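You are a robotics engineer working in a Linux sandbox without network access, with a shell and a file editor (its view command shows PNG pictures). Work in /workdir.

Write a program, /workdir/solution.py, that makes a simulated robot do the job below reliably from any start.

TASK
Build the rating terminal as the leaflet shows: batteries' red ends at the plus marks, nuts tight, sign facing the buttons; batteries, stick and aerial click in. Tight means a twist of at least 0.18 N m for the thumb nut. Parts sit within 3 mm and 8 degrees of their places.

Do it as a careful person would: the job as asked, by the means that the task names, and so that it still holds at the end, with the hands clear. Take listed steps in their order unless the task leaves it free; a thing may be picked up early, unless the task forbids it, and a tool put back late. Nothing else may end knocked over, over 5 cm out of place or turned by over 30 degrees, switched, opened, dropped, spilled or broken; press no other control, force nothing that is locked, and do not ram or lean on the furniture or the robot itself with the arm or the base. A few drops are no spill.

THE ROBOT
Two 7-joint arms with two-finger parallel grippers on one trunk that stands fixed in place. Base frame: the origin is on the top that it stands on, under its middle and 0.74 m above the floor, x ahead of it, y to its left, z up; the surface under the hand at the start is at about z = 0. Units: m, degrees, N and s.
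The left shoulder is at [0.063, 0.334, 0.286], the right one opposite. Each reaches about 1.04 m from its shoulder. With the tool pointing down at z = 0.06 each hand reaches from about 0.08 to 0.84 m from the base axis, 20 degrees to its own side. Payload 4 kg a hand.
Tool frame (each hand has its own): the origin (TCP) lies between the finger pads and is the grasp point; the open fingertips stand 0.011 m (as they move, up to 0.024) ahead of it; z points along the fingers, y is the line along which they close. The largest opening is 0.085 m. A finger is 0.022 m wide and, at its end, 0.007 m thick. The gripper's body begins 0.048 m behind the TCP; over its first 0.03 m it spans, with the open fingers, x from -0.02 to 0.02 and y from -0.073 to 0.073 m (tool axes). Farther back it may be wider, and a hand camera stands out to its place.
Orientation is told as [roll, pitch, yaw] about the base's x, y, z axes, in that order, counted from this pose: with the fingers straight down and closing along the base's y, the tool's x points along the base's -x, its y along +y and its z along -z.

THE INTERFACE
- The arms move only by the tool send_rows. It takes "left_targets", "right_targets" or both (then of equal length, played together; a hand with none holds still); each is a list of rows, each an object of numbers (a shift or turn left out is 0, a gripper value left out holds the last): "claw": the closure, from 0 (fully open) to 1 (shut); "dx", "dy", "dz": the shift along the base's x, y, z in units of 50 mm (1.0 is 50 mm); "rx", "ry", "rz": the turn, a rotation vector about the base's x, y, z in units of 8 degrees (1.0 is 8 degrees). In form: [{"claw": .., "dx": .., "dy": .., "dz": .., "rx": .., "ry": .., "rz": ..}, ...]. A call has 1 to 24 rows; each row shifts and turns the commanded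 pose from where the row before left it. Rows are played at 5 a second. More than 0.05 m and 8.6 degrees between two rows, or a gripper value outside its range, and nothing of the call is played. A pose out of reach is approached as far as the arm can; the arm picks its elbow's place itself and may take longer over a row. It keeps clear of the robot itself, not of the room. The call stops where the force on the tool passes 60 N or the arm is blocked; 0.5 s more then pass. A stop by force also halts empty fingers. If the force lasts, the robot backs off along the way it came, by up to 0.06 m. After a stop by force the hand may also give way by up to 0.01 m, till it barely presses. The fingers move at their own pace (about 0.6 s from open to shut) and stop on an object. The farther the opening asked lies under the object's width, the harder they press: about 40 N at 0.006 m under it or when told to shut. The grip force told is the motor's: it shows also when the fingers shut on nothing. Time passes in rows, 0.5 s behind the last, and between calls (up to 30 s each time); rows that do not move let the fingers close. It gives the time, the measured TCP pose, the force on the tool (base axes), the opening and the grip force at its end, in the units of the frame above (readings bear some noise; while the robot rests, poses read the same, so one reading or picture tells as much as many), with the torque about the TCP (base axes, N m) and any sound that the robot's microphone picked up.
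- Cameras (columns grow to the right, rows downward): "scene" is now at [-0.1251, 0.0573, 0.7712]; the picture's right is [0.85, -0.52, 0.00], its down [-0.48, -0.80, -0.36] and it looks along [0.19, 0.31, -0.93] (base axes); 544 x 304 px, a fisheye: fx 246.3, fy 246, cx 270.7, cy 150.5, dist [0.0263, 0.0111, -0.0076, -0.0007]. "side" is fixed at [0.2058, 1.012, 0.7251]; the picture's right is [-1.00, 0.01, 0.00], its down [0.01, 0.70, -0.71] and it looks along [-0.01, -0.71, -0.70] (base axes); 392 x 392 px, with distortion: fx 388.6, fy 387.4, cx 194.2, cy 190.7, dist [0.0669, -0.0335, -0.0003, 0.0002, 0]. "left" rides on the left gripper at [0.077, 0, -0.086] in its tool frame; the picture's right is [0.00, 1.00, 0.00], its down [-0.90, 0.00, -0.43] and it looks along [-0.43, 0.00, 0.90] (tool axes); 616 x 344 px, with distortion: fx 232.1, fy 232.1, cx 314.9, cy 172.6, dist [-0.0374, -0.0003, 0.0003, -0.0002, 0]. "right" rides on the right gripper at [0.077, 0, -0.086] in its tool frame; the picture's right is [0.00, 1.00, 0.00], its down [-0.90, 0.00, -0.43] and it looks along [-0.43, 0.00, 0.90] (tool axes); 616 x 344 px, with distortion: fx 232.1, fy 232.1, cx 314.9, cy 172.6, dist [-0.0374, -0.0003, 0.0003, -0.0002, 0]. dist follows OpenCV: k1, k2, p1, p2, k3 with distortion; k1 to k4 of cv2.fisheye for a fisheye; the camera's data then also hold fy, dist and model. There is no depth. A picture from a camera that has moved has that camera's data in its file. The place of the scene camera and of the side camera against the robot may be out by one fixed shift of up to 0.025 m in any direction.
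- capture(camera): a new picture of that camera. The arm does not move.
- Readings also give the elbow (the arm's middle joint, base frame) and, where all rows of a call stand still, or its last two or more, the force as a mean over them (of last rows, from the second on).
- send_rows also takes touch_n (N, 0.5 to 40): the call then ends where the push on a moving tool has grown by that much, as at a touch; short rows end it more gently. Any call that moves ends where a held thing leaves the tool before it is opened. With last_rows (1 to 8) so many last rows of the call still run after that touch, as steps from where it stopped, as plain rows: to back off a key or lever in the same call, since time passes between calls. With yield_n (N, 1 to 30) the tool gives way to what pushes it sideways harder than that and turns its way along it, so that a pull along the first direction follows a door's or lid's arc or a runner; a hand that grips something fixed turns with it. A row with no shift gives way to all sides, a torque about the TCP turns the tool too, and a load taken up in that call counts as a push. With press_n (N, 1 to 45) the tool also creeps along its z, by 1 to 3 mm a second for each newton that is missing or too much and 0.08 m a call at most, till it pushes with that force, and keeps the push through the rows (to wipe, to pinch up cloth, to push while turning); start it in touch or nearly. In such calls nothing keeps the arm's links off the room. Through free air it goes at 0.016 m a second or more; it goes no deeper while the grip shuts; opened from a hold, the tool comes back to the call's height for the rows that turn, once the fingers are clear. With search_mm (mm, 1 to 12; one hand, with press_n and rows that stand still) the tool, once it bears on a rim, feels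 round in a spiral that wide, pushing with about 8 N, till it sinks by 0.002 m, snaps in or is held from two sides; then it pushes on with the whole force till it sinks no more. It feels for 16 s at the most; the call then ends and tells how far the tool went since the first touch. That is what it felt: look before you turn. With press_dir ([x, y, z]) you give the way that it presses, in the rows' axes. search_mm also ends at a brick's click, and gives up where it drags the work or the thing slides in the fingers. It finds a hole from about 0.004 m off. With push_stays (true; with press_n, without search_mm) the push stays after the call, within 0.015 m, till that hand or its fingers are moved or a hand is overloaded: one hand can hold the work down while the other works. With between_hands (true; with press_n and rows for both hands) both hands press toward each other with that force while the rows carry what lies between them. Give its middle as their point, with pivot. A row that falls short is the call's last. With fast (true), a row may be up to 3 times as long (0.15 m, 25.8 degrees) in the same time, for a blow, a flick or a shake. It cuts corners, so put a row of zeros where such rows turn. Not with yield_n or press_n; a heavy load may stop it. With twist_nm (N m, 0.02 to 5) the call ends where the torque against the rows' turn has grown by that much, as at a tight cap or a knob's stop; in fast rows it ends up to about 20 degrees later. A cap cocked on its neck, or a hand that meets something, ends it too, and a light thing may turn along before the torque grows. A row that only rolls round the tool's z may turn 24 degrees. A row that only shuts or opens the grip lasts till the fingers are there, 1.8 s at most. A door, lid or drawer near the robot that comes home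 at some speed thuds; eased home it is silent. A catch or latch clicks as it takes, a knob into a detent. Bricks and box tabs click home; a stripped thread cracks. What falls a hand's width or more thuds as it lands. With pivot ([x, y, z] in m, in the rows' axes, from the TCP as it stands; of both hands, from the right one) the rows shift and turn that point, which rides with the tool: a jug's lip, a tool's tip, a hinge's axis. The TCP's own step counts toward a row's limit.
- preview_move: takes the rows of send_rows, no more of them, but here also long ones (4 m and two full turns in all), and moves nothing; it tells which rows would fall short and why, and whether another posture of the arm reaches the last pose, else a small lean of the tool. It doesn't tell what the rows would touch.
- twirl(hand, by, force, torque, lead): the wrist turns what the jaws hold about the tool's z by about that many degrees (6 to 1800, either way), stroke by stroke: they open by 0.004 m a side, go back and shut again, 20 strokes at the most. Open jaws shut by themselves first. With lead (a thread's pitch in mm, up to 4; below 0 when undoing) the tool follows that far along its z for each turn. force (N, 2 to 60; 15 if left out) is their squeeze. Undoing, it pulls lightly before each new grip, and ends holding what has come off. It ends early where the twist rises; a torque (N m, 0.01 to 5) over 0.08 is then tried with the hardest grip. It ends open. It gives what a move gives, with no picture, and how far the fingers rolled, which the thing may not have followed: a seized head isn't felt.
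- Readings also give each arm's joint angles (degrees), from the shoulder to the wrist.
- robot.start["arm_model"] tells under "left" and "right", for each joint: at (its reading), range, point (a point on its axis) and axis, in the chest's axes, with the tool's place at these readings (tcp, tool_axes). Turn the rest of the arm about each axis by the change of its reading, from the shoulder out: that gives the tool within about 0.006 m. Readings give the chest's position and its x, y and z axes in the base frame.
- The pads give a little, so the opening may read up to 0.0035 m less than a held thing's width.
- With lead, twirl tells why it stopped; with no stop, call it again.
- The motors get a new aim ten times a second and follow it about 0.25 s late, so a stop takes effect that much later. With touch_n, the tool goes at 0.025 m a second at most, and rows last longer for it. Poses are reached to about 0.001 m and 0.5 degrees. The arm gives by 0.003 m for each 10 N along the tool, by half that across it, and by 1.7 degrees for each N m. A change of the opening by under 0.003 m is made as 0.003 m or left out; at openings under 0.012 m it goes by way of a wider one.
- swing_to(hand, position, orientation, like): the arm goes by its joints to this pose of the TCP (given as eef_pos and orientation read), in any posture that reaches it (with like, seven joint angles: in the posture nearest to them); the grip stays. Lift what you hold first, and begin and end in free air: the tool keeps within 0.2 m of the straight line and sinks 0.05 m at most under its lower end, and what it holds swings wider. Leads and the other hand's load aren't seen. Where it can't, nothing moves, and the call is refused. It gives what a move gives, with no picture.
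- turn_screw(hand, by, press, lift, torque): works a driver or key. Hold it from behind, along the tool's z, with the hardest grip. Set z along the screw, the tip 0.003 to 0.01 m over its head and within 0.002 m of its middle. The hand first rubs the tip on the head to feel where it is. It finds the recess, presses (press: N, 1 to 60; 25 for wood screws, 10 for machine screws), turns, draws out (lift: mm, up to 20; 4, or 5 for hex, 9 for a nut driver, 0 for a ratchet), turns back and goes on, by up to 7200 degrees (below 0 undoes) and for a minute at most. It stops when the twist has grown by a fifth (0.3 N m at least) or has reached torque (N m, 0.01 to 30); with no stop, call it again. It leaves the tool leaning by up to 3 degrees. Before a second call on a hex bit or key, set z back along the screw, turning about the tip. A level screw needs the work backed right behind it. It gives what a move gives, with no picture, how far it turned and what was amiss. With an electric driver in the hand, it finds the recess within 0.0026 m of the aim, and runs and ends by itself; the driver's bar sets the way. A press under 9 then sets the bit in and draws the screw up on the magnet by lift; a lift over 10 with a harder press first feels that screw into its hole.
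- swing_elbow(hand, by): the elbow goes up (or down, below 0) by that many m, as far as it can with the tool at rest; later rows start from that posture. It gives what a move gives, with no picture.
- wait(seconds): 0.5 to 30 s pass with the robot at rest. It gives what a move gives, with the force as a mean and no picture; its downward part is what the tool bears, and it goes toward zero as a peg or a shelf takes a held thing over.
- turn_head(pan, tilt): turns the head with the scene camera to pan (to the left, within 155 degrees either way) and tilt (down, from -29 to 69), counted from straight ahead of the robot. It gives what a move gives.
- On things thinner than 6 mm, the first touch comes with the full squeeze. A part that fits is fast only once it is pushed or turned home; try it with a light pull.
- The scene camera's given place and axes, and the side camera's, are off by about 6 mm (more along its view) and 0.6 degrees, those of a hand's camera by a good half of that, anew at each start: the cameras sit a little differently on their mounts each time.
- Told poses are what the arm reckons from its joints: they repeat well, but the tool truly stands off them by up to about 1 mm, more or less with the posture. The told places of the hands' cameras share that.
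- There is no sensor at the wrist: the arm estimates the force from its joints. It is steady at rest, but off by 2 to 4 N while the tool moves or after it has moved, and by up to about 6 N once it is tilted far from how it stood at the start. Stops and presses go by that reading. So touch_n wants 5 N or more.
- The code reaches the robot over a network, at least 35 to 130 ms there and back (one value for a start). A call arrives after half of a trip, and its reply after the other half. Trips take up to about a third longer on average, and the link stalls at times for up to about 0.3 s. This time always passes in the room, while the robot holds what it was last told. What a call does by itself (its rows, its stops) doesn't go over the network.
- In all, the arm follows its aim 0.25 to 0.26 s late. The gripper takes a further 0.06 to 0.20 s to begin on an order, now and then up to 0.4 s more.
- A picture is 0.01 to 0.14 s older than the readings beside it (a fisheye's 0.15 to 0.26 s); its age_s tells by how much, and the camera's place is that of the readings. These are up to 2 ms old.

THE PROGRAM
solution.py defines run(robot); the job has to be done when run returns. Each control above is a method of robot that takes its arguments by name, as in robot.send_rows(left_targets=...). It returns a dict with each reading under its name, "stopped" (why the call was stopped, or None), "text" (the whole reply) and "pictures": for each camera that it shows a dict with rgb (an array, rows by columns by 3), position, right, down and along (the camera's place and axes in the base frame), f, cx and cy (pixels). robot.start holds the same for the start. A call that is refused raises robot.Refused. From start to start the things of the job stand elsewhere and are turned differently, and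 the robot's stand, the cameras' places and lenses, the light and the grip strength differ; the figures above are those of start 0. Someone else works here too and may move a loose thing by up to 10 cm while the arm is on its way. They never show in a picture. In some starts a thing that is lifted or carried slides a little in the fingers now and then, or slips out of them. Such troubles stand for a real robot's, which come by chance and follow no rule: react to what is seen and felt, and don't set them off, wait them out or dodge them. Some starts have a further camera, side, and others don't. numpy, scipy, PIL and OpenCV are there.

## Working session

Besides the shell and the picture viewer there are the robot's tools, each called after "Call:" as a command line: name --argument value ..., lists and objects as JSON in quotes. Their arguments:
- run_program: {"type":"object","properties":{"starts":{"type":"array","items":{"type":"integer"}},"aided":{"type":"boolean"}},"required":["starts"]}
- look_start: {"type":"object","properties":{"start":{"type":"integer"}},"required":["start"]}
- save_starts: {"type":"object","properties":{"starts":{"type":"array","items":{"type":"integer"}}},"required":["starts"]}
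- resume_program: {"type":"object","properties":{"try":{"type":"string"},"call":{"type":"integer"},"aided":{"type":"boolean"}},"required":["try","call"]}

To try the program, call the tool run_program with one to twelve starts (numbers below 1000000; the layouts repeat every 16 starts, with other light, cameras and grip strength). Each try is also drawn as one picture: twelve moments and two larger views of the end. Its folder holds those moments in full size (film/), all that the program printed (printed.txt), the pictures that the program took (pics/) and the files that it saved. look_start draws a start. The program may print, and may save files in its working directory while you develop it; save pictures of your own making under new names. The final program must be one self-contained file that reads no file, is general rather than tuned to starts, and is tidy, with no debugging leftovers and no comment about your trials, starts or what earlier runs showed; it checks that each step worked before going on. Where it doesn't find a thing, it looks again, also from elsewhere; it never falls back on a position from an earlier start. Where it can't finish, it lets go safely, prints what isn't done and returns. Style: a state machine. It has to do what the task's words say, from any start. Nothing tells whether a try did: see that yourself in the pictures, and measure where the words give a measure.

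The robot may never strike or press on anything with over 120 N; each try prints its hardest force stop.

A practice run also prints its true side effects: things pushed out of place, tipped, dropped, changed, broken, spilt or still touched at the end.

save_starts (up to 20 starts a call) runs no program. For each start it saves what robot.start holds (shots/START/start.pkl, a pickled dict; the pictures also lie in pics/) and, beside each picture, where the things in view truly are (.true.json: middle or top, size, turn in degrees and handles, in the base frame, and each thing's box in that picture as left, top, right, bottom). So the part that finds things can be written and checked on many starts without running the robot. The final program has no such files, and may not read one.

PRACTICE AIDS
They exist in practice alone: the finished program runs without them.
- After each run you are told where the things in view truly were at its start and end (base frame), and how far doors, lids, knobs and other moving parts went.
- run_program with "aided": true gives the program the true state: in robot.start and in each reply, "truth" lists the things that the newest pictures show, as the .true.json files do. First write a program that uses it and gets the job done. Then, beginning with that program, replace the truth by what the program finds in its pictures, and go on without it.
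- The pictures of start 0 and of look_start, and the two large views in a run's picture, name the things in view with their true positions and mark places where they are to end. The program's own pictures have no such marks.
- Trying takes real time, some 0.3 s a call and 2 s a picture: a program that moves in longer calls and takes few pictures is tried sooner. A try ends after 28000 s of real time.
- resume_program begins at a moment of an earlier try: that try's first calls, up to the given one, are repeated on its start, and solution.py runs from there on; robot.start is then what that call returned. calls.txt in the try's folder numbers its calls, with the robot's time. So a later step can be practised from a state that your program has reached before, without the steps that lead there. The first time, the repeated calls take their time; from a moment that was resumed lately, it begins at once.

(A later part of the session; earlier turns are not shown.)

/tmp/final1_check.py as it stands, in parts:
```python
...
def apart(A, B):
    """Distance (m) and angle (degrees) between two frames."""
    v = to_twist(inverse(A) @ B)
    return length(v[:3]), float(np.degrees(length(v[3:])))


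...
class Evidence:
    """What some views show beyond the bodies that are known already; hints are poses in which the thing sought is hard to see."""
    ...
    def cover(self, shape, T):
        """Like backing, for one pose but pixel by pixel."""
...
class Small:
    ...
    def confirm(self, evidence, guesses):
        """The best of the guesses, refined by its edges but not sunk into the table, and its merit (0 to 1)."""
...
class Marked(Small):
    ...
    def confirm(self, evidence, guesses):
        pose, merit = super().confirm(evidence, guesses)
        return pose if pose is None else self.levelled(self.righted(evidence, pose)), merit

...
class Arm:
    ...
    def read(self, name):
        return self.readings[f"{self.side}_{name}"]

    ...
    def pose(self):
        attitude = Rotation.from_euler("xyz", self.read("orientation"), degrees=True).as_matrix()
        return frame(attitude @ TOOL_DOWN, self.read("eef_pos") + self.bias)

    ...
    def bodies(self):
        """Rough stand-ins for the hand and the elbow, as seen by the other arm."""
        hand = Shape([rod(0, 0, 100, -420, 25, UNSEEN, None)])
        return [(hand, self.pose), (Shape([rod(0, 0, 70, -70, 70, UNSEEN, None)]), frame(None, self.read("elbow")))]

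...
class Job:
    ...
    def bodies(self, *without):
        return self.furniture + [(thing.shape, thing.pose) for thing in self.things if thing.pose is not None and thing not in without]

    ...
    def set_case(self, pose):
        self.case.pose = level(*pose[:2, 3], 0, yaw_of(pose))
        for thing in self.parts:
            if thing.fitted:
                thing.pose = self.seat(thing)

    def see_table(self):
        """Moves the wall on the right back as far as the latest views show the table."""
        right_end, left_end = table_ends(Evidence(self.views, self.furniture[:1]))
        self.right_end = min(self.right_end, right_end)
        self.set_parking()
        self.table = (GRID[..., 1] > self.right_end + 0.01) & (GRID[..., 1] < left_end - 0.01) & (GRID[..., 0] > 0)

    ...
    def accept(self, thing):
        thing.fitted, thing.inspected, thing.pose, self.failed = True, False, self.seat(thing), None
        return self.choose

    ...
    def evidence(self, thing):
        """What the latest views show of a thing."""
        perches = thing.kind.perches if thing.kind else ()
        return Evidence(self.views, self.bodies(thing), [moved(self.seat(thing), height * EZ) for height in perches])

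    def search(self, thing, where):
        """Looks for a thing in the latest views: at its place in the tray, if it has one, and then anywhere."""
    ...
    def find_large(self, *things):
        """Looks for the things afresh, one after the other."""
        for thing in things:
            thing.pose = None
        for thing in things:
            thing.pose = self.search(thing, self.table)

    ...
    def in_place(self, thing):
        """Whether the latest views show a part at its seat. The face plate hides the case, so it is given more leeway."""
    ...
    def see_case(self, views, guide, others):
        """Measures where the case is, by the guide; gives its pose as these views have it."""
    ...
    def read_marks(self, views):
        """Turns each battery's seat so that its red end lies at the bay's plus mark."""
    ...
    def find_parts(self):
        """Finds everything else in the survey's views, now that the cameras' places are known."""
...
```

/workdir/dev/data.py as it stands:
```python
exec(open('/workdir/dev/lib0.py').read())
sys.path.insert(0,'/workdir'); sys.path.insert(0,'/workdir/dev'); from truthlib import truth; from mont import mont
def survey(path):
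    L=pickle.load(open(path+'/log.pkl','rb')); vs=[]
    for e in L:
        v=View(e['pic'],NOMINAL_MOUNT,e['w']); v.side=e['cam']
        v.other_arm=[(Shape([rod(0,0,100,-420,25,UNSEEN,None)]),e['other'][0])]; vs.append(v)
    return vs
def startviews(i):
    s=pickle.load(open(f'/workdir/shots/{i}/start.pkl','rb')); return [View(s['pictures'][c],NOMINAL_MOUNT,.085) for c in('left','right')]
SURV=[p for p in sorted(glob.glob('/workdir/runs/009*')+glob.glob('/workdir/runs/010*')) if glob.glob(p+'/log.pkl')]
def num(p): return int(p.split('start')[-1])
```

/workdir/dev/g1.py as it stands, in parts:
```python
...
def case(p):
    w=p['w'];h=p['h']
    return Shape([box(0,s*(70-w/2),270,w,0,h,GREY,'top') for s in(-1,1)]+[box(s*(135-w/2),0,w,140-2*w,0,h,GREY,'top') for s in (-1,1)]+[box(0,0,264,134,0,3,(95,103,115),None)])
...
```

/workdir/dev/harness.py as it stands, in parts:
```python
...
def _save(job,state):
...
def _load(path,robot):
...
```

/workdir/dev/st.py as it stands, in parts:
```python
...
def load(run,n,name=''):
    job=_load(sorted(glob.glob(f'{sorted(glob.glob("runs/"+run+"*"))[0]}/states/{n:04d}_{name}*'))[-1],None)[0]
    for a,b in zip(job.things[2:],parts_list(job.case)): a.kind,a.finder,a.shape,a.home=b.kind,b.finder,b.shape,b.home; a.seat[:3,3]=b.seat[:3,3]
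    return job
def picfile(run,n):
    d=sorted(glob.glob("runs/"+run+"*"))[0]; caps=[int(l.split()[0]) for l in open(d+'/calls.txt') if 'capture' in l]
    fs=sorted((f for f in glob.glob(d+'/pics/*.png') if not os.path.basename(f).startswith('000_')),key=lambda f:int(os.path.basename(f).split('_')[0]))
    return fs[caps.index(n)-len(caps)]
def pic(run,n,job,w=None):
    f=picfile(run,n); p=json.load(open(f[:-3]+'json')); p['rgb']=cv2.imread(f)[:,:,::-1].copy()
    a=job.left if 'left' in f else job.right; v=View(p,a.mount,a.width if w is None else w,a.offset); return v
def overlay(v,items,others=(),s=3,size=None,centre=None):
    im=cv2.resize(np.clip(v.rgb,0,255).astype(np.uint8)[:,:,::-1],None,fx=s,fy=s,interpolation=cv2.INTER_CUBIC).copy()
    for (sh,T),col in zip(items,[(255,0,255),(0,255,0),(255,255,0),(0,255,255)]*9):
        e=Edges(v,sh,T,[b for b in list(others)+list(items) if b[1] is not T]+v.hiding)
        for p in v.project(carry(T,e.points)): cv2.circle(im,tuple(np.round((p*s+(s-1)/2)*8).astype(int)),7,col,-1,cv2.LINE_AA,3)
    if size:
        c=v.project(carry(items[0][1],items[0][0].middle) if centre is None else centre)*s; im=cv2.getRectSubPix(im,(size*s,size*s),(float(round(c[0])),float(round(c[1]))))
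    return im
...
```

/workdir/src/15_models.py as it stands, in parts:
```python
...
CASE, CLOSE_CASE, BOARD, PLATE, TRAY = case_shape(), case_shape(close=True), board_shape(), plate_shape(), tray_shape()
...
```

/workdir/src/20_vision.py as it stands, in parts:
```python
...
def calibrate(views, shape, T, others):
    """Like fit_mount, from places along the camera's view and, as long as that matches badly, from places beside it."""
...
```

```bash
cd /workdir && cat src/25_finding.py
```

```text
# --------------------------------------------------------------------------- finding things

CELL = 0.004
GRID = np.stack(np.meshgrid(np.arange(-0.06, 0.7, CELL), np.arange(-0.8, 1.12, CELL), [0.0], indexing="ij"), -1)[:, :, 0]


def lookup(image, pixels, outside):
    pixels = np.asarray(pixels, np.float32)
    return cv2.remap(image, pixels[..., 0], pixels[..., 1], cv2.INTER_LINEAR, borderValue=outside)


class Evidence:
    """What some views show beyond the bodies that are known already; hints are poses in which the thing sought is hard to see."""

    def __init__(self, views, known, hints=()):
        self.views, self.known, self.hints = views, known, hints
        self.depths, self.expected, self.maps = [], [], {}
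        for view in views:
            rows, columns = view.rgb.shape[:2]
            pixels = np.stack(np.meshgrid(np.arange(0.5, columns, 2), np.arange(0.5, rows, 2)), -1)
            bodies, rays = known + view.hiding, view.rays(pixels.reshape(-1, 2))
            depth, colour, owner = cast(bodies, view.eye, rays)
            height = np.where(owner < 0, 0, view.eye[2] + np.minimum(depth, 9) * rays[:, 2]).reshape(pixels.shape[:2])
            depth[np.isin(owner, unseen(bodies))] = 0
            depth = cv2.erode(depth.reshape(pixels.shape[:2]).astype(np.float32), np.ones((2, 2), np.uint8))
            self.depths.append(cv2.resize(depth, (columns, rows), interpolation=cv2.INTER_NEAREST))
            self.expected.append(tones(colour.reshape(*pixels.shape[:2], 3).astype(np.float32)))
            self.expected[-1]["black"][np.hypot(*np.gradient(height)) > 0.3 * MM] = 1  # a side may be in deep shade

    def map(self, tone):
        """For each view: 1 where it has the tone unexpectedly, -1 where it lacks it, 0 where that tells nothing."""
        if tone not in self.maps:
            self.maps[tone] = []
            for view, expected in zip(self.views, self.expected):
                usual = cv2.resize(cv2.dilate(expected[tone], np.ones((3, 3), np.uint8)), view.rgb.shape[1::-1])
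                printed = 0.7 * view.tones["white"] if tone in HUES else 0
                if tone == "blue":  # the sign's print blurs to all sorts of colours
                    printed = np.maximum(printed, 1.1 * cv2.dilate(view.tones[tone], np.ones((17, 17), np.uint8)) * view.tones["any"])
                self.maps[tone].append(np.minimum(2 * view.tones[tone] - 1 + printed, 1 - usual).astype(np.float32))
        return self.maps[tone]

    def ballots(self, points, tone):
        """For each view: whether it sees the points, and its vote (-1 to 1) for the tone there."""
        for view, depth, image in zip(self.views, self.depths, self.map(tone)):
            pixels = view.project(points)
            seen = lookup(depth, pixels, 0) > 0.985 * lengths(points - view.eye) - 2 * MM
            yield seen, lookup(image, pixels, 0) * seen

    def votes(self, points, tone):
        """The sum of the views' votes for this tone at each point, and how many see the point."""
        seen, votes = zip(np.zeros((2, *points.shape[:-1])), *self.ballots(points, tone))
        return np.sum(votes, 0), np.sum(seen, 0)

    def plan(self, tone, z, where):
        """The votes for a tone over the table's grid at height z, within a mask."""
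        rows, columns = (slice(hits.min(), hits.max() + 1) for hits in np.nonzero(where))
        total, count = self.votes(GRID[rows, columns] + z * EZ, tone)
        plan = np.zeros(where.shape, np.float32)
        plan[rows, columns] = total / (count + 0.5)
        return plan * where

    def backing(self, shape, poses):
        """For each pose of a small shape: how well (-1 to 1) the views show its paints, and by how many pixels."""
        total, whole = np.zeros((2, len(poses)))
        for tone, points, areas, shows in shape.tinted:
            world = points @ poses[:, :3, :3].transpose(0, 2, 1) + poses[:, None, :3, 3]
            for view, (seen, votes) in zip(self.views, self.ballots(world, tone)):
                eyes = np.einsum("nij,ni->nj", poses[:, :3, :3], view.eye - poses[:, :3, 3])
                facing = np.maximum(eyes @ areas.T - (points * areas).sum(1), 0) * shows[(eyes @ BEARINGS.T).argmax(1)]
                pixels = facing * view.f[0] ** 2 / lengths(view.eye - world) ** 3
                total, whole = total + (pixels * votes).sum(1), whole + (pixels * seen).sum(1)
        return total / (whole + 20), total

    def cover(self, shape, T):
        """Like backing, for one pose but pixel by pixel."""
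        total = whole = 0
        for index, view in enumerate(self.views):
            corners = view.project(carry(T, shape.corners))
            (u0, v0), (u1, v1) = np.clip([corners.min(0), corners.max(0) + 1], 0, view.rgb.shape[1::-1]).astype(int)
            u, v = (axis.ravel() for axis in np.meshgrid(np.arange(u0, u1), np.arange(v0, v1)))
            depth, colour, owner = cast([(shape, T)], view.eye, view.rays(np.c_[u, v]))
            seen = (owner == 0) & (self.depths[index][v, u] > 0.985 * depth - 2 * MM)
            for tone, *_ in shape.tinted:
                painted = seen & (lengths(unit(colour) - unit(PAINTS[tone])) < 1e-3)
                total, whole = total + self.map(tone)[index][v, u] @ painted, whole + painted.sum()
        return total / (whole + 20), total

    def around(self, point, count=3):
        """The same, from the nearest views that have the point in plain sight."""
        sights = sorted((length(point - view.eye), index) for index, view in enumerate(self.views)
                        if lookup(self.depths[index], view.project(point[None, None]), 0) > 0 and view.inside(view.project(point), 12))
        part = copy.copy(self)
        part.views, part.depths, part.expected = ([items[index] for _, index in sights[:count]]
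                                                  for items in (self.views, self.depths, self.expected))
        part.maps = {}
        return part


def table_ends(evidence):
    """How far along y the table's wood is seen to go, to the right and to the left."""
    total, count = evidence.votes(GRID[15:165:3], "any")
    bare = (total < 0).sum(0) > 0.15 * (count > 0).sum(0) + 1
    y = GRID[0, :, 1]
    return y[~bare & (y < -0.3)].max(initial=y[0]), y[~bare & (y > 0.65)].min(initial=y[-1])


def rectangles(plan, size, count):
    """The likeliest level poses (x, y, yaw up to a half turn) of a rectangle of votes that has others around it."""
    reach = int(np.hypot(*size) / 2 / CELL) + 6
    offsets = np.stack(np.meshgrid(*[np.arange(-reach, reach + 1) * CELL] * 2, [0.0], indexing="ij"), -1)[:, :, 0]
    yaws, scores = np.arange(0, 180, 3.0), []
    for yaw in yaws:
        beyond = (np.abs(carry(turn(EZ, -yaw), offsets)[..., :2]) - np.divide(size, 2)).max(-1)
        inside, rim = ramp(-beyond, 0, CELL / 2), np.clip(-beyond / CELL, -1, 1) * (np.abs(beyond) < 4 * CELL)
        scores.append(cv2.filter2D(plan, -1, inside / inside.sum() / 2 + rim / np.abs(rim).sum(), borderType=cv2.BORDER_CONSTANT))
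    scores = np.array(scores)
    for _ in range(count):
        k, i, j = np.unravel_index(scores.argmax(), scores.shape)
        if scores[k, i, j] > 0.35:
            yield level(*GRID[i, j], yaws[k])
        scores[np.abs(wrap(2 * (yaws - yaws[k]))) < 30, max(i - 5, 0):i + 6, max(j - 5, 0):j + 6] = 0


def find_leaflet(evidence, where):
    """The pose of the leaflet's stand, by the straight foot of its sheet."""
    plan = evidence.plan("any", 0, where & (GRID[..., 0] > 0.36))
    plan = np.clip(2.5 * plan + 1.1, -1, 1) * (np.abs(plan) > 0.01)
    for spot in rectangles(plan, (0.43, 0.044), 1):
        return spot @ turn(EZ, 180 * (spot[0, 1] < 0)) @ shift(0, -0.024, 0)
    return None


def trace_leaflet(views, pose, others):
    """The pose of the leaflet's stand, refined by the edges of its sheet."""
    sheet, quality = fit(views, SHEET, pose @ turn(EX, SHEET_SLOPE), others, slack((15, 10, 0.5), (1, 0.2, 3)),
                         (14, 12, 10, 8, 6, 5, 4, 3, 3, 2, 2, 1.5), pose)
    return level(*sheet[:2, 3], 0, yaw_of(sheet)) if quality > 0.55 else pose


def trace_held(view, shape, expected, others, leeway, pinch):
    """The pose of a part in the fingers and the share of its edges that match; it may have turned or slid down in them."""
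    def painted(T):
        return evidence.cover(shape, T)[1]

    evidence = Evidence([view], others)
    pose, quality = refit([view], shape, expected, others, leeway, pinch)
    slid = max((moved(expected, -drop * MM * EZ) for drop in range(0, 45, 4)), key=painted)
    if quality < 0.65 or painted(slid) > 1.15 * painted(pose) + 20:
        for start in [expected] + [slid] * (apart(slid, expected)[0] > 5 * MM):
            other, better = refit([view], shape, start, others, slack((3, 0.6, 3), (4, 12, 4)), pinch)
            differs = lengths(view.project(carry(other, shape.corners)) - view.project(carry(pose, shape.corners))).max() > 4
            margin = 0 if painted(other) > 1.15 * painted(pose) + 20 else 0.15
            if differs and better > max(quality + margin, 0.7) and painted(other) >= painted(pose):
                pose, quality = other, better
    return pose, quality


def levels(bodies, spot):
    """The heights that something could rest on around a spot."""
    eye = np.r_[spot[:2], 1.0]
    points = np.concatenate([[spot], ring(spot, 0.012, 0.012)[0], ring(spot, 0.024, 0.024)[0]])
    rays = unit(points - eye)
    heights = np.round(1 + cast(bodies, eye, rays)[0] * rays[:, 2], 3)
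    values, counts = np.unique(heights[heights < 0.06], return_counts=True)
    return values[np.argsort(-counts)[:2]] if len(values) else [0.0]


def resting(shape, attitude, spot, z):
    """The pose with this attitude that has the shape's brightest part over spot and its lowest point at z."""
    origin = np.r_[spot[:2], 0] - carry(attitude, shape.tinted[-1][1].mean(0))
    return moved(attitude, np.r_[origin[:2], z - carry(attitude, shape.corners)[:, 2].min()])


class Flat:
    """How a large flat thing is found: by its tone, at one of the heights, within a leeway.

    A thing whose pattern repeats along its length with some pitch is also tried one step to either side.
    Small things that usually stand on it, given as contents with their poses, speak for a pose that has them in view.
    """

    def __init__(self, shape, tone, heights, leeway, pitch=0, contents=()):
        self.shape, self.tone, self.heights, self.leeway, self.contents = shape, tone, heights, leeway, contents
        self.steps = sorted({-pitch, 0, pitch})

    def refine(self, evidence, pose):
        views = evidence.around(carry(pose, self.shape.middle)).views or evidence.views[-2:]
        if any(view.mount is NOMINAL_MOUNT for view in views):  # the views do not agree while their camera's place is not known
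            fits = [fit([view], self.shape, pose, evidence.known, slack((6, 6, 4), (0.5, 0.5, 3)), (12, 10, 8, 6, 5, 4, 3, 3, 2, 2, 1.5))
                    for view in views]
            fits = [(moved(T, (pose[2, 3] - T[2, 3]) * EZ), quality - 0.15) for T, quality in fits]
        else:
            fits = [fit(views, self.shape, pose @ shift(step, 0, 0), evidence.known, self.leeway, (8, 6, 5, 4, 3, 3, 2, 2, 1.5))
                    for step in self.steps]
        pose, quality = max(fits, key=lambda found: found[1])
        return pose, quality + sum(0.1 * max(evidence.backing(shape, [pose] @ home)[0][0], 0) for shape, home in self.contents)

    def near(self, evidence, pose):
        """Its pose if it is about where it was, else None."""
        pose, quality = self.refine(evidence, pose)
        return pose if quality > 0.55 else None

    def spots(self, evidence, where):
        """The level poses within the mask at which its outline would be filled with its tone, the likeliest first."""
        return rectangles(evidence.plan(self.tone, self.heights[0] + 0.01, where), (self.shape.hi - self.shape.lo)[:2], 3)

    def find(self, evidence, where):
        """Its pose if it lies within the mask, else None."""
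        best, pose = 0.4, None
        for spot in self.spots(evidence, where):
            for z, flip in itertools.product(self.heights, (0, 180)):
                T, quality = self.refine(evidence, spot @ level(0, 0, z, flip))
                if quality > best:
                    best, pose = quality, T
            if best > 0.55:
                break
        return pose


Finding = collections.namedtuple("Finding", "score merit usual pose")


class Small:
    """How a small painted thing is found.

    rests are the ways it can lie: (axis, degrees about it, how usual that is, mm that it sinks into a hole).
    """

    def __init__(self, shape, rests):
        self.shape = shape
        self.ways = [(turn(EZ, yaw) @ turn(axis, degrees), usual, sum(sunk) * MM) for axis, degrees, usual, *sunk in rests
                     for yaw in ([0] if shape.round.all() and degrees % 180 == 0 else range(0, 360, 15))]

    def traced(self, evidence, pose):
        """The pose shifted to where the views have its edges, and how well they match there."""
        shifts = np.array([(x, y, 0) for x in range(-6, 7) for y in range(-6, 7) if x * x + y * y < 40]) * 1.1 * MM
        matches = [Edges(view, self.shape, pose, evidence.known + view.hiding) for view in evidence.views]
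        support = sum(edges.support(pose, shifts) for edges in matches) / (sum(edges.weights.sum() for edges in matches) + 10)
        return moved(pose, shifts[support.argmax()]), support.max()

    def guesses(self, evidence, spot):
        """The ways of lying near a spot that the views back best, by its paint or by its edges, and how usual they are."""
        ways = [(resting(self.shape, attitude, spot, z - sunk), usual) for z in levels(evidence.known, spot)
                for attitude, usual, sunk in self.ways if z >= sunk]
        poses, usual = (np.array(column) for column in zip(*ways))
        for step, share in ((6 * MM, 0.3), (4 * MM, 0.45), (2 * MM, 0.6)):
            tried = np.array([shift(x * step, y * step, 0) for x in (-1, 0, 1) for y in (-1, 0, 1)])[None] @ poses[:, None]
            scores = evidence.backing(self.shape, tried.reshape(-1, 4, 4))[1].reshape(len(poses), -1)
            if scores.max() <= 0:
                return []
            keep = scores.max(1) > share * scores.max()
            poses, usual = tried[keep, scores.argmax(1)[keep]], usual[keep]
        painted = scores.max(1)[keep] * usual
        traced, supports = zip(*(self.traced(evidence, pose) for pose in poses))
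        return ([(traced[k], usual[k]) for k in np.argsort(-usual * supports)[:8]]
                + [(poses[k], usual[k]) for k in {*np.argsort(-painted)[:3], np.lexsort((painted, usual))[-1]}])

    def credit(self, evidence, pose):
        """What else speaks for a pose, as a factor."""
        return 1

    def confirm(self, evidence, guesses):
        """The best of the guesses, refined by its edges but not sunk into the table, and its merit (0 to 1)."""
        def judged(usual, T, quality):
            inner = carry(T, (self.shape.corners + self.shape.middle) / 2)
            if np.mean(np.min([shape.gap(carry(inverse(pose), inner)) for shape, pose in known], 0) < -1.5 * MM) > 0.35:
                return Finding(-np.inf, 0, usual, T)
            share, pixels = evidence.cover(self.shape, T)
            return Finding(usual * pixels * (0.5 + quality) * self.credit(evidence, T), (quality + share) / 2, usual, T)

        views, known = evidence.views, evidence.known
        found = [judged(usual, *fit(views, self.shape, T, known, slack((4, 4, 0.8), (1.5, 1.5, 8)), (4, 3, 3, 2, 2, 1.5)))
                 for T, usual in guesses if views and evidence.backing(self.shape, T[None])[0][0] > -0.2]
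        for _, _, usual, T in sorted(found, key=lambda finding: -finding.score)[:2]:
            found.append(judged(usual, *refit(views, self.shape, T, known, slack((2, 2, 0.5), (1, 1, 8)))))
            found.append(judged(0.88 * usual, *fit(views, self.shape, T, known, slack(4, 12), (5, 4, 4, 3, 3, 3, 2, 2, 1.5))))
        if not found:
            return None, 0
        best = max(found, key=lambda finding: finding.score)
        return moved(best.pose, max(0, -carry(best.pose, self.shape.corners)[:, 2].min()) * EZ), best.merit

    def at(self, evidence, spot, *more):
        evidence = evidence.around(spot)
        hinted = [(pose, 1.6) for pose in evidence.hints if length(pose[:3, 3] - spot) < 1.5 * self.shape.reach]
        return self.confirm(evidence, self.guesses(evidence, spot) + hinted + list(more))

    def near(self, evidence, pose):
        """Its pose if it is about where it was, else None."""
        pose, merit = self.at(evidence, carry(pose, self.shape.tinted[-1][1].mean(0)), (pose, 0.93))
        return pose if merit > 0.45 else None

    def spots(self, evidence, where):
        """The places within the mask that show its paint, the likeliest first."""
        tone, points = self.shape.tinted[-1][:2]
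        thinnest, middling, _ = np.sort(np.ptp(points, axis=0))
        size = int(np.clip(0.7 * min(middling, 3 * thinnest) / CELL, 2, 5))
        heights = (0.007, 0.02, 0.033, 0.046)
        plans = np.array([cv2.blur(plan - ~where, (size, size)) * (1 + cv2.GaussianBlur(plan.clip(0), (0, 0), 0.3 * middling / CELL))
                          for plan in (evidence.plan(tone, z, where) for z in heights)])
        for _ in range(6):
            k, i, j = np.unravel_index(plans.argmax(), plans.shape)
            if plans[k, i, j] > 0:
                yield GRID[i, j] + heights[k] * EZ
            plans[:, max(i - 4, 0):i + 5, max(j - 4, 0):j + 5] = -1

    def find(self, evidence, where):
        """Its pose if it lies within the mask, else None."""
        pose, best = None, 0.35
        for spot in self.spots(evidence, where):
            T, merit = self.at(evidence, spot)
            if merit > best:
                pose, best = T, merit
            if best > 0.6:
                break
        return pose


class Marked(Small):
    """How a flat block is found: of the four poses that have the same outline, the one that has its marks where they show.

    marks(evidence, pose) tells how well they do so.
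    """

    def __init__(self, shape, rests, marks):
        super().__init__(shape, rests)
        self.marks = marks

    def look_alikes(self, pose):
        middle = frame(None, self.shape.solids[-1].middle)
        return [pose] + [pose @ middle @ turn(axis, 180) @ inverse(middle) for axis in (EZ, EY, EX)]

    def credit(self, evidence, pose):
        return 1 + 0.1 * max(self.marks(evidence, T) for T in self.look_alikes(pose))

    def levelled(self, pose):
        """The pose put exactly flat on the table, if it is nearly so."""
        up = max((side * pose[:3, k] for side in SIDES for k in range(3)), key=lambda axis: axis[2])
        if angle(up, EZ) > 4 or carry(pose, self.shape.corners)[:, 2].min() > 2 * MM:
            return pose
        attitude = from_twist(np.r_[0, 0, 0, np.cross(up, EZ)]) @ frame(pose[:3, :3])
        return resting(self.shape, attitude, carry(pose, self.shape.solids[-1].middle), 0)

    def righted(self, evidence, pose):
        poses = self.look_alikes(pose)
        return poses[np.argmax([self.marks(evidence, T) - 0.1 * rank - 0.2 * (T[2, 2] < pose[2, 2] - 1)
                                for rank, T in enumerate(poses)])]

    def confirm(self, evidence, guesses):
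        pose, merit = super().confirm(evidence, guesses)
        return pose if pose is None else self.levelled(self.righted(evidence, pose)), merit

    def near(self, evidence, pose):
        found = super().near(evidence, pose)
        return found if found is None else self.righted(evidence, min(self.look_alikes(found), key=lambda T: apart(T, pose)[1]))


def sign_print(evidence, T):
    """How well (-2 to 2) the views show the sign's yellow stars and its white words on the blue; 0 if none shows its face."""
    total = 0
    for heights, palest_blue in ((range(58, 70, 2), -0.16), (range(29, 48, 3), -0.36)):
        points, votes = carry(T, np.array([[(x, -2.1, z) for x in range(-26, 27, 2)] for z in heights]) * MM), []
        for view, (seen, _) in zip(evidence.views, evidence.ballots(points, "blue")):
            if seen.mean() > 0.5 and seen.any(1).all() and unit(points.mean((0, 1)) - view.eye) @ T[:3, 1] > 0.25:
                red, _, blue = np.moveaxis(view.sample(view.project(points)), -1, 0)
                paleness = np.percentile(np.where(seen, (red - blue) / (blue + 10), -1), 80, axis=1).max()
                votes.append(np.clip(5 * (paleness - palest_blue), -1, 1))
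        total += sum(votes) / (len(votes) + 0.1)
    return total


def stick_plug(evidence, T):
    """How well the views show the plug of a stick that lies: by its outline, and by its colour on the bare table."""
    if abs(T[2, 2]) > 0.7:
        return -1.0 * (T[2, 3] < -3 * MM)
    total, count = evidence.votes(carry(T, np.array([[(x, 0, z) for x in (-3, 0, 3) for z in (2, 3.5, 5)]]) * MM), "any")
    tally = np.zeros(2)
    for view in evidence.views:
        edges = Edges(view, STICK, T, evidence.known + view.hiding)
        edges.weights, edges.crease = 1.0 * (edges.points[:, 2] < 8 * MM), np.ones_like(edges.crease)  # metal: any step counts
        edges.seek(T, 2)
        tally += edges.tally(T)
    return total.sum() / (count.sum() + 3) + (2 * tally[0] - tally[1]) / (tally[1] + 6)
```

```bash
cd /workdir && grep capture runs/048_start126/calls.txt | awk '$2<140 || ($2>495 && $2<640)' | awk '{printf "%s:%s ", $1,$2}'; echo; ls runs/048_start126/pics | grep png | head -24 | tr '\n' ' '; grep -n "class Thing" -A40 src/35_parts.py; grep -n "BUTTON" src/*.py
```

```text
10:17.7 15:22.2 18:24.1 23:30.4 31:38.8 34:40.8 39:46.0 45:51.8 51:67.8 55:71.8 61:78.6 65:82.7 75:110.0 79:114.1 86:122.0 90:126.0 382:497.2 385:500.7 388:503.3 391:506.9 397:514.9 400:517.6 403:520.7 408:539.2 411:542.3 414:547.9 417:550.9 420:557.7 423:560.8 432:579.5 435:581.4 438:584.0 441:586.0 451:598.7 454:600.7 460:607.0 467:615.1 470:622.9 473:626.0 476:633.3 479:636.3 
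000_left.png 000_right.png 000_scene.png 000_side.png 012_right.png 017_right.png 021_right.png 027_right.png 036_left.png 040_left.png 046_left.png 053_left.png 061_left.png 065_left.png 073_left.png 077_left.png 089_right.png 094_right.png 1002_left.png 1005_left.png 1008_left.png 1016_left.png 1019_left.png 1022_left.png 101:class Thing:
102-    """Something on the table. A part also has its seat in the case's frame, and a guide to find the seat by."""
103-
104-    def __init__(self, name, finder, kind=None, guide=None, seat=None, home=None):
105-        self.name, self.finder, self.shape = name, finder, finder.shape
106-        self.kind, self.guide, self.seat, self.home = kind, guide, seat, home
107-        self.pose = self.last_seen = None
108-        self.fitted, self.inspected, self.tries, self.searches = False, False, 0, 0
109-
110-    @property
111-    def centre(self):
112-        return carry(self.pose, self.shape.middle)
113-
114-    @property
115-    def whim(self):
116-        """How much chance may add to the cost of its grasps, so that one that has failed is not taken again and again."""
117-        return min(0.7 * self.tries, 7)
118-
119-    def lose(self):
120-        """Marks it as something that has to be looked for, around where it was."""
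121-        self.last_seen, self.pose, self.fitted = self.centre, None, False
122-
123-
124-def part(name, kind, guide, x, y, z, attitude=np.eye(4), home=None):
125-    return Thing(name, kind.finder, kind, guide, shift(x * MM, y * MM, z * MM) @ attitude, home)
126-
127-
128-def parts_list(case):
129-    """The parts in the leaflet's order."""
130-    board = part("switch board", BOARD_KIND, case, 0, BUTTON_Y, RAILS)
131-    plate = part("face plate", PLATE_KIND, case, 0, 0, PLATE_SEAT)
132-    top = PLATE_SEAT + PLATE_TOP
133-    return ([part("battery", BATTERY_KIND, case, x, BAY_Y, 19, turn(EY, 90)) for x in BAYS] + [board]
134-            + [part(f"{colour} button", button_kind(PAINTS[colour]), board, (k - 2) * BUTTON_PITCH, BUTTON_Y, RAILS + 5)
135-               for k, colour in enumerate(BUTTON_COLOURS)] + [plate]
136-            + [part("thumb nut", NUT_KIND, plate, side * STUD_X, STUD_Y, top + 7) for side in SIDES]
137-            + [part("memory stick", STICK_KIND, plate, -SOCKET_X, BLOCK_Y, top + 5.2, home=STICK_HOME),
138-               part("aerial", AERIAL_KIND, plate, SOCKET_X, BLOCK_Y, top + 4, home=AERIAL_HOME),
139-               part("sign", SIGN_KIND, plate, 0, BLOCK_Y, top + 2, home=SIGN_HOME)])
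140-
141-
src/15_models.py:10:BUTTON_COLOURS = ("red", "orange", "yellow", "teal", "green")
src/15_models.py:14:STUD_X, STUD_Y, BUTTON_Y, BUTTON_PITCH, BLOCK_Y, SOCKET_X = 113, 36, -34, 42, 46, 67
src/15_models.py:22:    solids += [box(0, BUTTON_Y + side * 15, 236, 6, FLOOR, RAILS, (128, 138, 150), "top") for side in SIDES]
src/15_models.py:28:                   rod(side * STUD_X, STUD_Y, 2.8, RIM, 44, STEEL), rod(side * 110, BUTTON_Y, 2.3, FLOOR, 21, shaded, None)]
src/15_models.py:41:    solids += [rod(k * BUTTON_PITCH, 0, 8.9, BOARD_TOP, 12, (55, 55, 60), "all", 4.1) for k in range(-2, 3)]
src/15_models.py:43:        solids += [box((k - 1.5) * BUTTON_PITCH, side * 11.1, 9, 6, BOARD_TOP, 4, (50, 52, 55), "top") for k in range(4)]
src/15_models.py:49:    holes = [(k * BUTTON_PITCH, BUTTON_Y, 14.7) for k in range(-2, 3)] + [(side * STUD_X, STUD_Y, 3.3) for side in SIDES]
src/15_models.py:54:    solids += [patch((k - 2) * BUTTON_PITCH, -10, 29.7, 7.6, PLATE_TOP, PAINTS[name]) for k, name in enumerate(BUTTON_COLOURS)]
src/35_parts.py:72:BOARD_KIND = Kind(Flat(BOARD, "green", [0.014, 0], slack((6, 6, 2), (2, 1, 3)), BUTTON_PITCH * MM),
src/35_parts.py:130:    board = part("switch board", BOARD_KIND, case, 0, BUTTON_Y, RAILS)
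src/35_parts.py:134:            + [part(f"{colour} button", button_kind(PAINTS[colour]), board, (k - 2) * BUTTON_PITCH, BUTTON_Y, RAILS + 5)
src/35_parts.py:135:               for k, colour in enumerate(BUTTON_COLOURS)] + [plate]
```

```bash
cd /workdir && cat > dev/re126.py <<'EOF'
exec(open('/workdir/dev/st.py').read())
refit=_refit
RUN='048_start126'
job=load('047_start101',int(os.path.basename(sorted(glob.glob('runs/047_start101/states/*survey*'))[0])[:4]),'survey')
def P(n,w):
    v=pic(RUN,n,job,w); v.side='left' if 'left' in picfile(RUN,n) else 'right'; v.in_the_way=[]; return v
job.views=[P(n,.085) for n in (10,15,18,23,31,34,39,45)]
job.right_end=-.39; job.see_table(); job.find_large(job.tray,job.case,job.board,job.plate)
print(job.case.pose)
for arm,ns in ((job.left,(51,55,61,65)),(job.right,(75,79,86,90))):
    views=[P(n,w) for n,w in zip(ns,(.085,.03,.06,.015))]
    arm.mount,pose,q=calibrate(views,CASE,job.case.pose,job.furniture); print(views[0].side,q)
    if arm is job.left: job.set_case(pose)
    arm.offset=arm.offset+job.case.pose[:3,3]-pose[:3,3]
    for view in job.views+views:
        if view.side==arm.side: view.mount,view.offset=arm.mount,arm.offset
job.read_marks(views); job.find_parts()
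for t in job.parts[:8]: job.accept(t)
job.robot=types.SimpleNamespace(n=0); os.chdir('/tmp/st'); _save(job,job.choose)
EOF
time python dev/re126.py; ls /tmp/st/states; grep -n "def refit" -B2 -A30 src/20_vision.py; grep -n "def button_shape\|def button" -A14 src/15_models.py src/35_parts.py
```

```text
[[-0.01  1.   -0.    0.25]
 [-1.   -0.01 -0.    0.17]
 [-0.    0.    1.   -0.  ]
 [ 0.    0.    0.    1.  ]]
left 0.7939840255942218
right 0.76954921601313
0000_choose.pkl
244-
245-
246:def refit(views, shape, T, others, leeway, about=None):
247-    """Like fit, but where that matches badly it also starts from around the expected pose."""
248-    about = frame(None, carry(T, shape.middle)) if about is None else about
249-    spans = (6, 5, 4, 3, 3, 2, 2, 1.5)
250-    pose, quality = fit(views, shape, T, others, leeway, spans, about)
251-    wide = np.diag(leeway)[leeway * np.r_[1, 1, 1, [shape.reach] * 3] > 0.9 * MM]
252-    for size, twist in itertools.product((1, -1, 2, -2, 3.5, -3.5), wide):
253-        if quality < 0.65:
254-            start = about @ from_twist(size * twist) @ inverse(about) @ T
255-            other, better = fit(views, shape, start, others, leeway, spans, about, T)
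256-            if better > max(quality + 0.12, 0.5):
257-                pose, quality = other, better
258-    return pose, quality
259-
260-
261-def fit_mount(views, shape, expected, others, mount):
262-    """Refines the camera's place on the hand by the edges of a body and of the fingers.
263-
264-    Gives that place, the body's pose and the share of the edges that match.
265-    """
266-    prior = np.eye(12)
267-    prior[6:9, 9:] = np.cross(np.eye(3), mount[:3, 3]).T
268-    prior /= np.r_[slack((20, 20, 1.5), (0.1, 0.1, 20)), slack(4, 0.5)][:, None]
269-    T, about = expected, frame(None, expected[:3, 3])
270-    for span in (14, 12, 10, 9, 8, 7, 6, 5, 4, 4, 3, 3, 2, 2, 1.5, 1.5):
271-        system, tally = np.zeros((12, 13)), 0
272-        for view in views:
273-            view.mount = mount
274-            edges = Edges(view, shape, T, others + view.hiding)
275-            edges.seek(T, span)
276-            system += edges.equations(T, np.hstack([edges.slopes(T, about), -edges.slopes(T, view.tool)]), span, TOOL_SLACK)
src/15_models.py:65:def button_shape(paint):
src/15_models.py-66-    return Shape([rod(0, 0, 3.7, 0, 7, paint, None), rod(0, 0, 17.15, 7, 10, paint, "all"),
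src/15_models.py-67-                  rod(0, 0, 14, 10, 24, paint, "flanks"), cone(0, 0, 14, 12.1, 24, 30, paint)])
src/15_models.py-68-
src/15_models.py-69-
src/15_models.py-70-CASE, CLOSE_CASE, BOARD, PLATE, TRAY = case_shape(), case_shape(close=True), board_shape(), plate_shape(), tray_shape()
src/15_models.py-71-BATTERY = Shape([rod(0, 0, 7, -24.5, 9, BLACK, "all"), rod(0, 0, 7, 9, 24.5, PAINTS["red"], "all")])
src/15_models.py-72-NUT = Shape([rod(0, 0, 12.8, -2.2, 7, BLACK, "all", 3.2), rod(0, 0, 7, -7, -2.2, BLACK, "all", 3.2)])
src/15_models.py-73-STICK = Shape([box(0, 0, 12, 4.5, 0, 9, (165, 165, 170)), box(0, 0, 17.4, 8.6, 9, 41.7, PAINTS["purple"], "all")])
src/15_models.py-74-HELD_STICK = Shape([STICK.solids[0], box(0, 0, 16.6, 7.8, 9.4, 41.3, PAINTS["purple"], "all")])  # its round edges show from close by
src/15_models.py-75-AERIAL = Shape([rod(0, 0, 6.3, 0, 28, BLACK, "all"), cone(0, 0, 6.3, 3.9, 28, 79, BLACK)])
src/15_models.py-76-SIGN = Shape([box(0, 0, 70, 4, 0, 75, PAINTS["blue"], "all")])
src/15_models.py-77-LEAFLET = Shape([box(0, 97 + 6 * k, 424, 194 - 12 * k, 22.5 * k, 22.5 * k + 22.5, UNSEEN, None) for k in range(12)])
src/15_models.py-78-SHEET, SHEET_SLOPE = Shape([box(0, 148.5, 420, 297, -1, 0, WHITE, "top")]), 61.5  # the leaflet's front
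src/15_models.py-79-WALL = Shape([box(0, -500, 3000, 1000, -500, 1500, UNSEEN, None)])
--
src/35_parts.py:61:def button_kind(paint):
src/35_parts.py-62-    finder = Small(button_shape(paint), [(EX, 0, 1, 7), (EX, 0, 0.97), (EX, 14, 0.92), (EX, 27, 0.95), (EX, 101, 0.92), (EX, 180, 0.92)])
src/35_parts.py-63-    grips = holds((0, 0, 19), 28, (7, 3)) + holds((0, 0, 8.5), 34.4, (6,), side=180, cost=1)
src/35_parts.py-64-    return Kind(finder, grips, ROUND, ROUND[:1] + all_ways(turn(EX, 101)), 7 * MM)
src/35_parts.py-65-
src/35_parts.py-66-
src/35_parts.py-67-LAID, ON_EDGE = (all_ways(turn(axis, 90)) + all_ways(turn(axis, -90)) for axis in (EX, EY))
src/35_parts.py-68-STICK_HOME, AERIAL_HOME, SIGN_HOME = shift(-0.09, 0.075, 0.004), shift(0.09, 0.075, 0.012), shift(0, 0.085, 0.012)
src/35_parts.py-69-TRAY_FINDER = Flat(TRAY, "grey", [0], slack((6, 6, 0.3), (0.1, 0.1, 3)),
src/35_parts.py-70-                   contents=[(STICK, STICK_HOME), (AERIAL, AERIAL_HOME), (SIGN, SIGN_HOME)])
src/35_parts.py-71-CASE_FINDER = Flat(CASE, "grey", [0], slack((6, 6, 0.3), (0.1, 0.1, 3)))
src/35_parts.py-72-BOARD_KIND = Kind(Flat(BOARD, "green", [0.014, 0], slack((6, 6, 2), (2, 1, 3)), BUTTON_PITCH * MM),
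src/35_parts.py-73-                  [hold for azimuth in range(0, 180, 30) for hold in holds((0, 0, 8), 17.8, [3.5], [azimuth], cost=abs(azimuth - 90) / 45)],
src/35_parts.py-74-                  ROUND[::12], ROUND[:12:2], 9.6 * MM)
src/35_parts.py-75-PLATE_KIND = Kind(Flat(PLATE, "white", [0.014, PLATE_SEAT * MM, 0], slack((6, 6, 2), (3, 3, 3))),
real	1m17.841s
user	1m17.504s
sys	0m0.258s
```

```bash
cd /workdir && cp /tmp/st/states/0000_choose.pkl /tmp/j126.pkl && cat > /tmp/a.py <<'EOF'
exec(open('/workdir/dev/st.py').read())
refit=_refit
RUN='048_start126'
job=_load('/tmp/j126.pkl',None)[0]
def P(n,w):
    v=pic(RUN,n,job,w); v.side='left' if 'left' in picfile(RUN,n) else 'right'; v.in_the_way=[]; return v
g=job.parts[8]; g.pose=job.seat(g); print(g.name)
ims=[]
for ns in [(397,),(400,403),(408,411),(414,417),(420,423),(470,473),(476,479)]:
    job.views=[P(n,.04) for n in ns]
    for thing in job.parts[7:9]:
        others=job.bodies(thing)
        seat=job.see_case(job.views,thing.guide,job.bodies(thing.guide))@thing.seat
        pose,quality=refit(job.views,thing.shape,seat,others,SETTLED)
        cov=max(Evidence([view], others).cover(thing.shape, pose)[0] for view in job.views)
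        print(ns,thing.name,round(quality,2),round(cov,2),round(quality+.1+.25*cov,2),(pose-seat)[:3,3]*1e3,round(apart(pose,seat)[1],1),job.in_place(thing))
    p=job.search(g,job.table); print('   search',None if p is None else (p-seat)[:3,3]*1e3, g.finder.confirm(job.evidence(g),[(seat,1)])[1])
    if len(ims)<8: ims+=[overlay(v,[(g.shape,pose)],others,s=4,size=90) for v in job.views]
ims=ims[:8]
cv2.imwrite('/tmp/t.png',np.vstack([np.hstack(ims[:4]),np.hstack(ims[4:])]))
EOF
python /tmp/a.py
```

```text
green button
(397,) teal button 0.57 0.32 0.75 [-0.11 -0.84 -0.69] 0.9 True
(397,) green button 0.7 0.07 0.82 [-0.11 -1.27 -0.73] 0.2 True
   search [-0.15 -1.23 -1.68] 0.3815055293602909
(400, 403) teal button 0.44 0.67 0.71 [-0.07  0.61 -0.2 ] 0.9 True
(400, 403) green button 0.55 0.03 0.66 [ 0.16 -0.06  2.24] 2.3 False
   search None 0.30478235285377003
(408, 411) teal button 0.54 0.67 0.81 [0.   0.55 0.2 ] 0.3 True
(408, 411) green button 0.42 0.16 0.56 [-0.12 -0.89  2.48] 0.4 False
   search None 0.2949111429434065
(414, 417) teal button 0.44 0.53 0.67 [-0.09  0.14  0.38] 0.5 True
(414, 417) green button 0.41 0.02 0.52 [0.09 0.57 0.18] 0.5 False
   search None 0.22474845543128655
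(420, 423) teal button 0.55 0.64 0.81 [-0.14 -0.29  0.11] 0.6 True
(420, 423) green button 0.53 0.07 0.64 [-0.1   0.1   1.22] 1.2 True
   search None 0.3169554890630231
(470, 473) teal button 0.52 0.67 0.79 [0.6  0.66 0.11] 1.3 True
(470, 473) green button 0.52 0.11 0.65 [-0.92  0.17  0.42] 1.1 True
   search None 0.30792254763104676
(476, 479) teal button 0.41 0.66 0.67 [-0.11  0.44  0.27] 0.9 True
(476, 479) green button 0.52 0.14 0.65 [-0.13 -0.14  0.51] 0.5 True
   search None 0.20078930792960853
```

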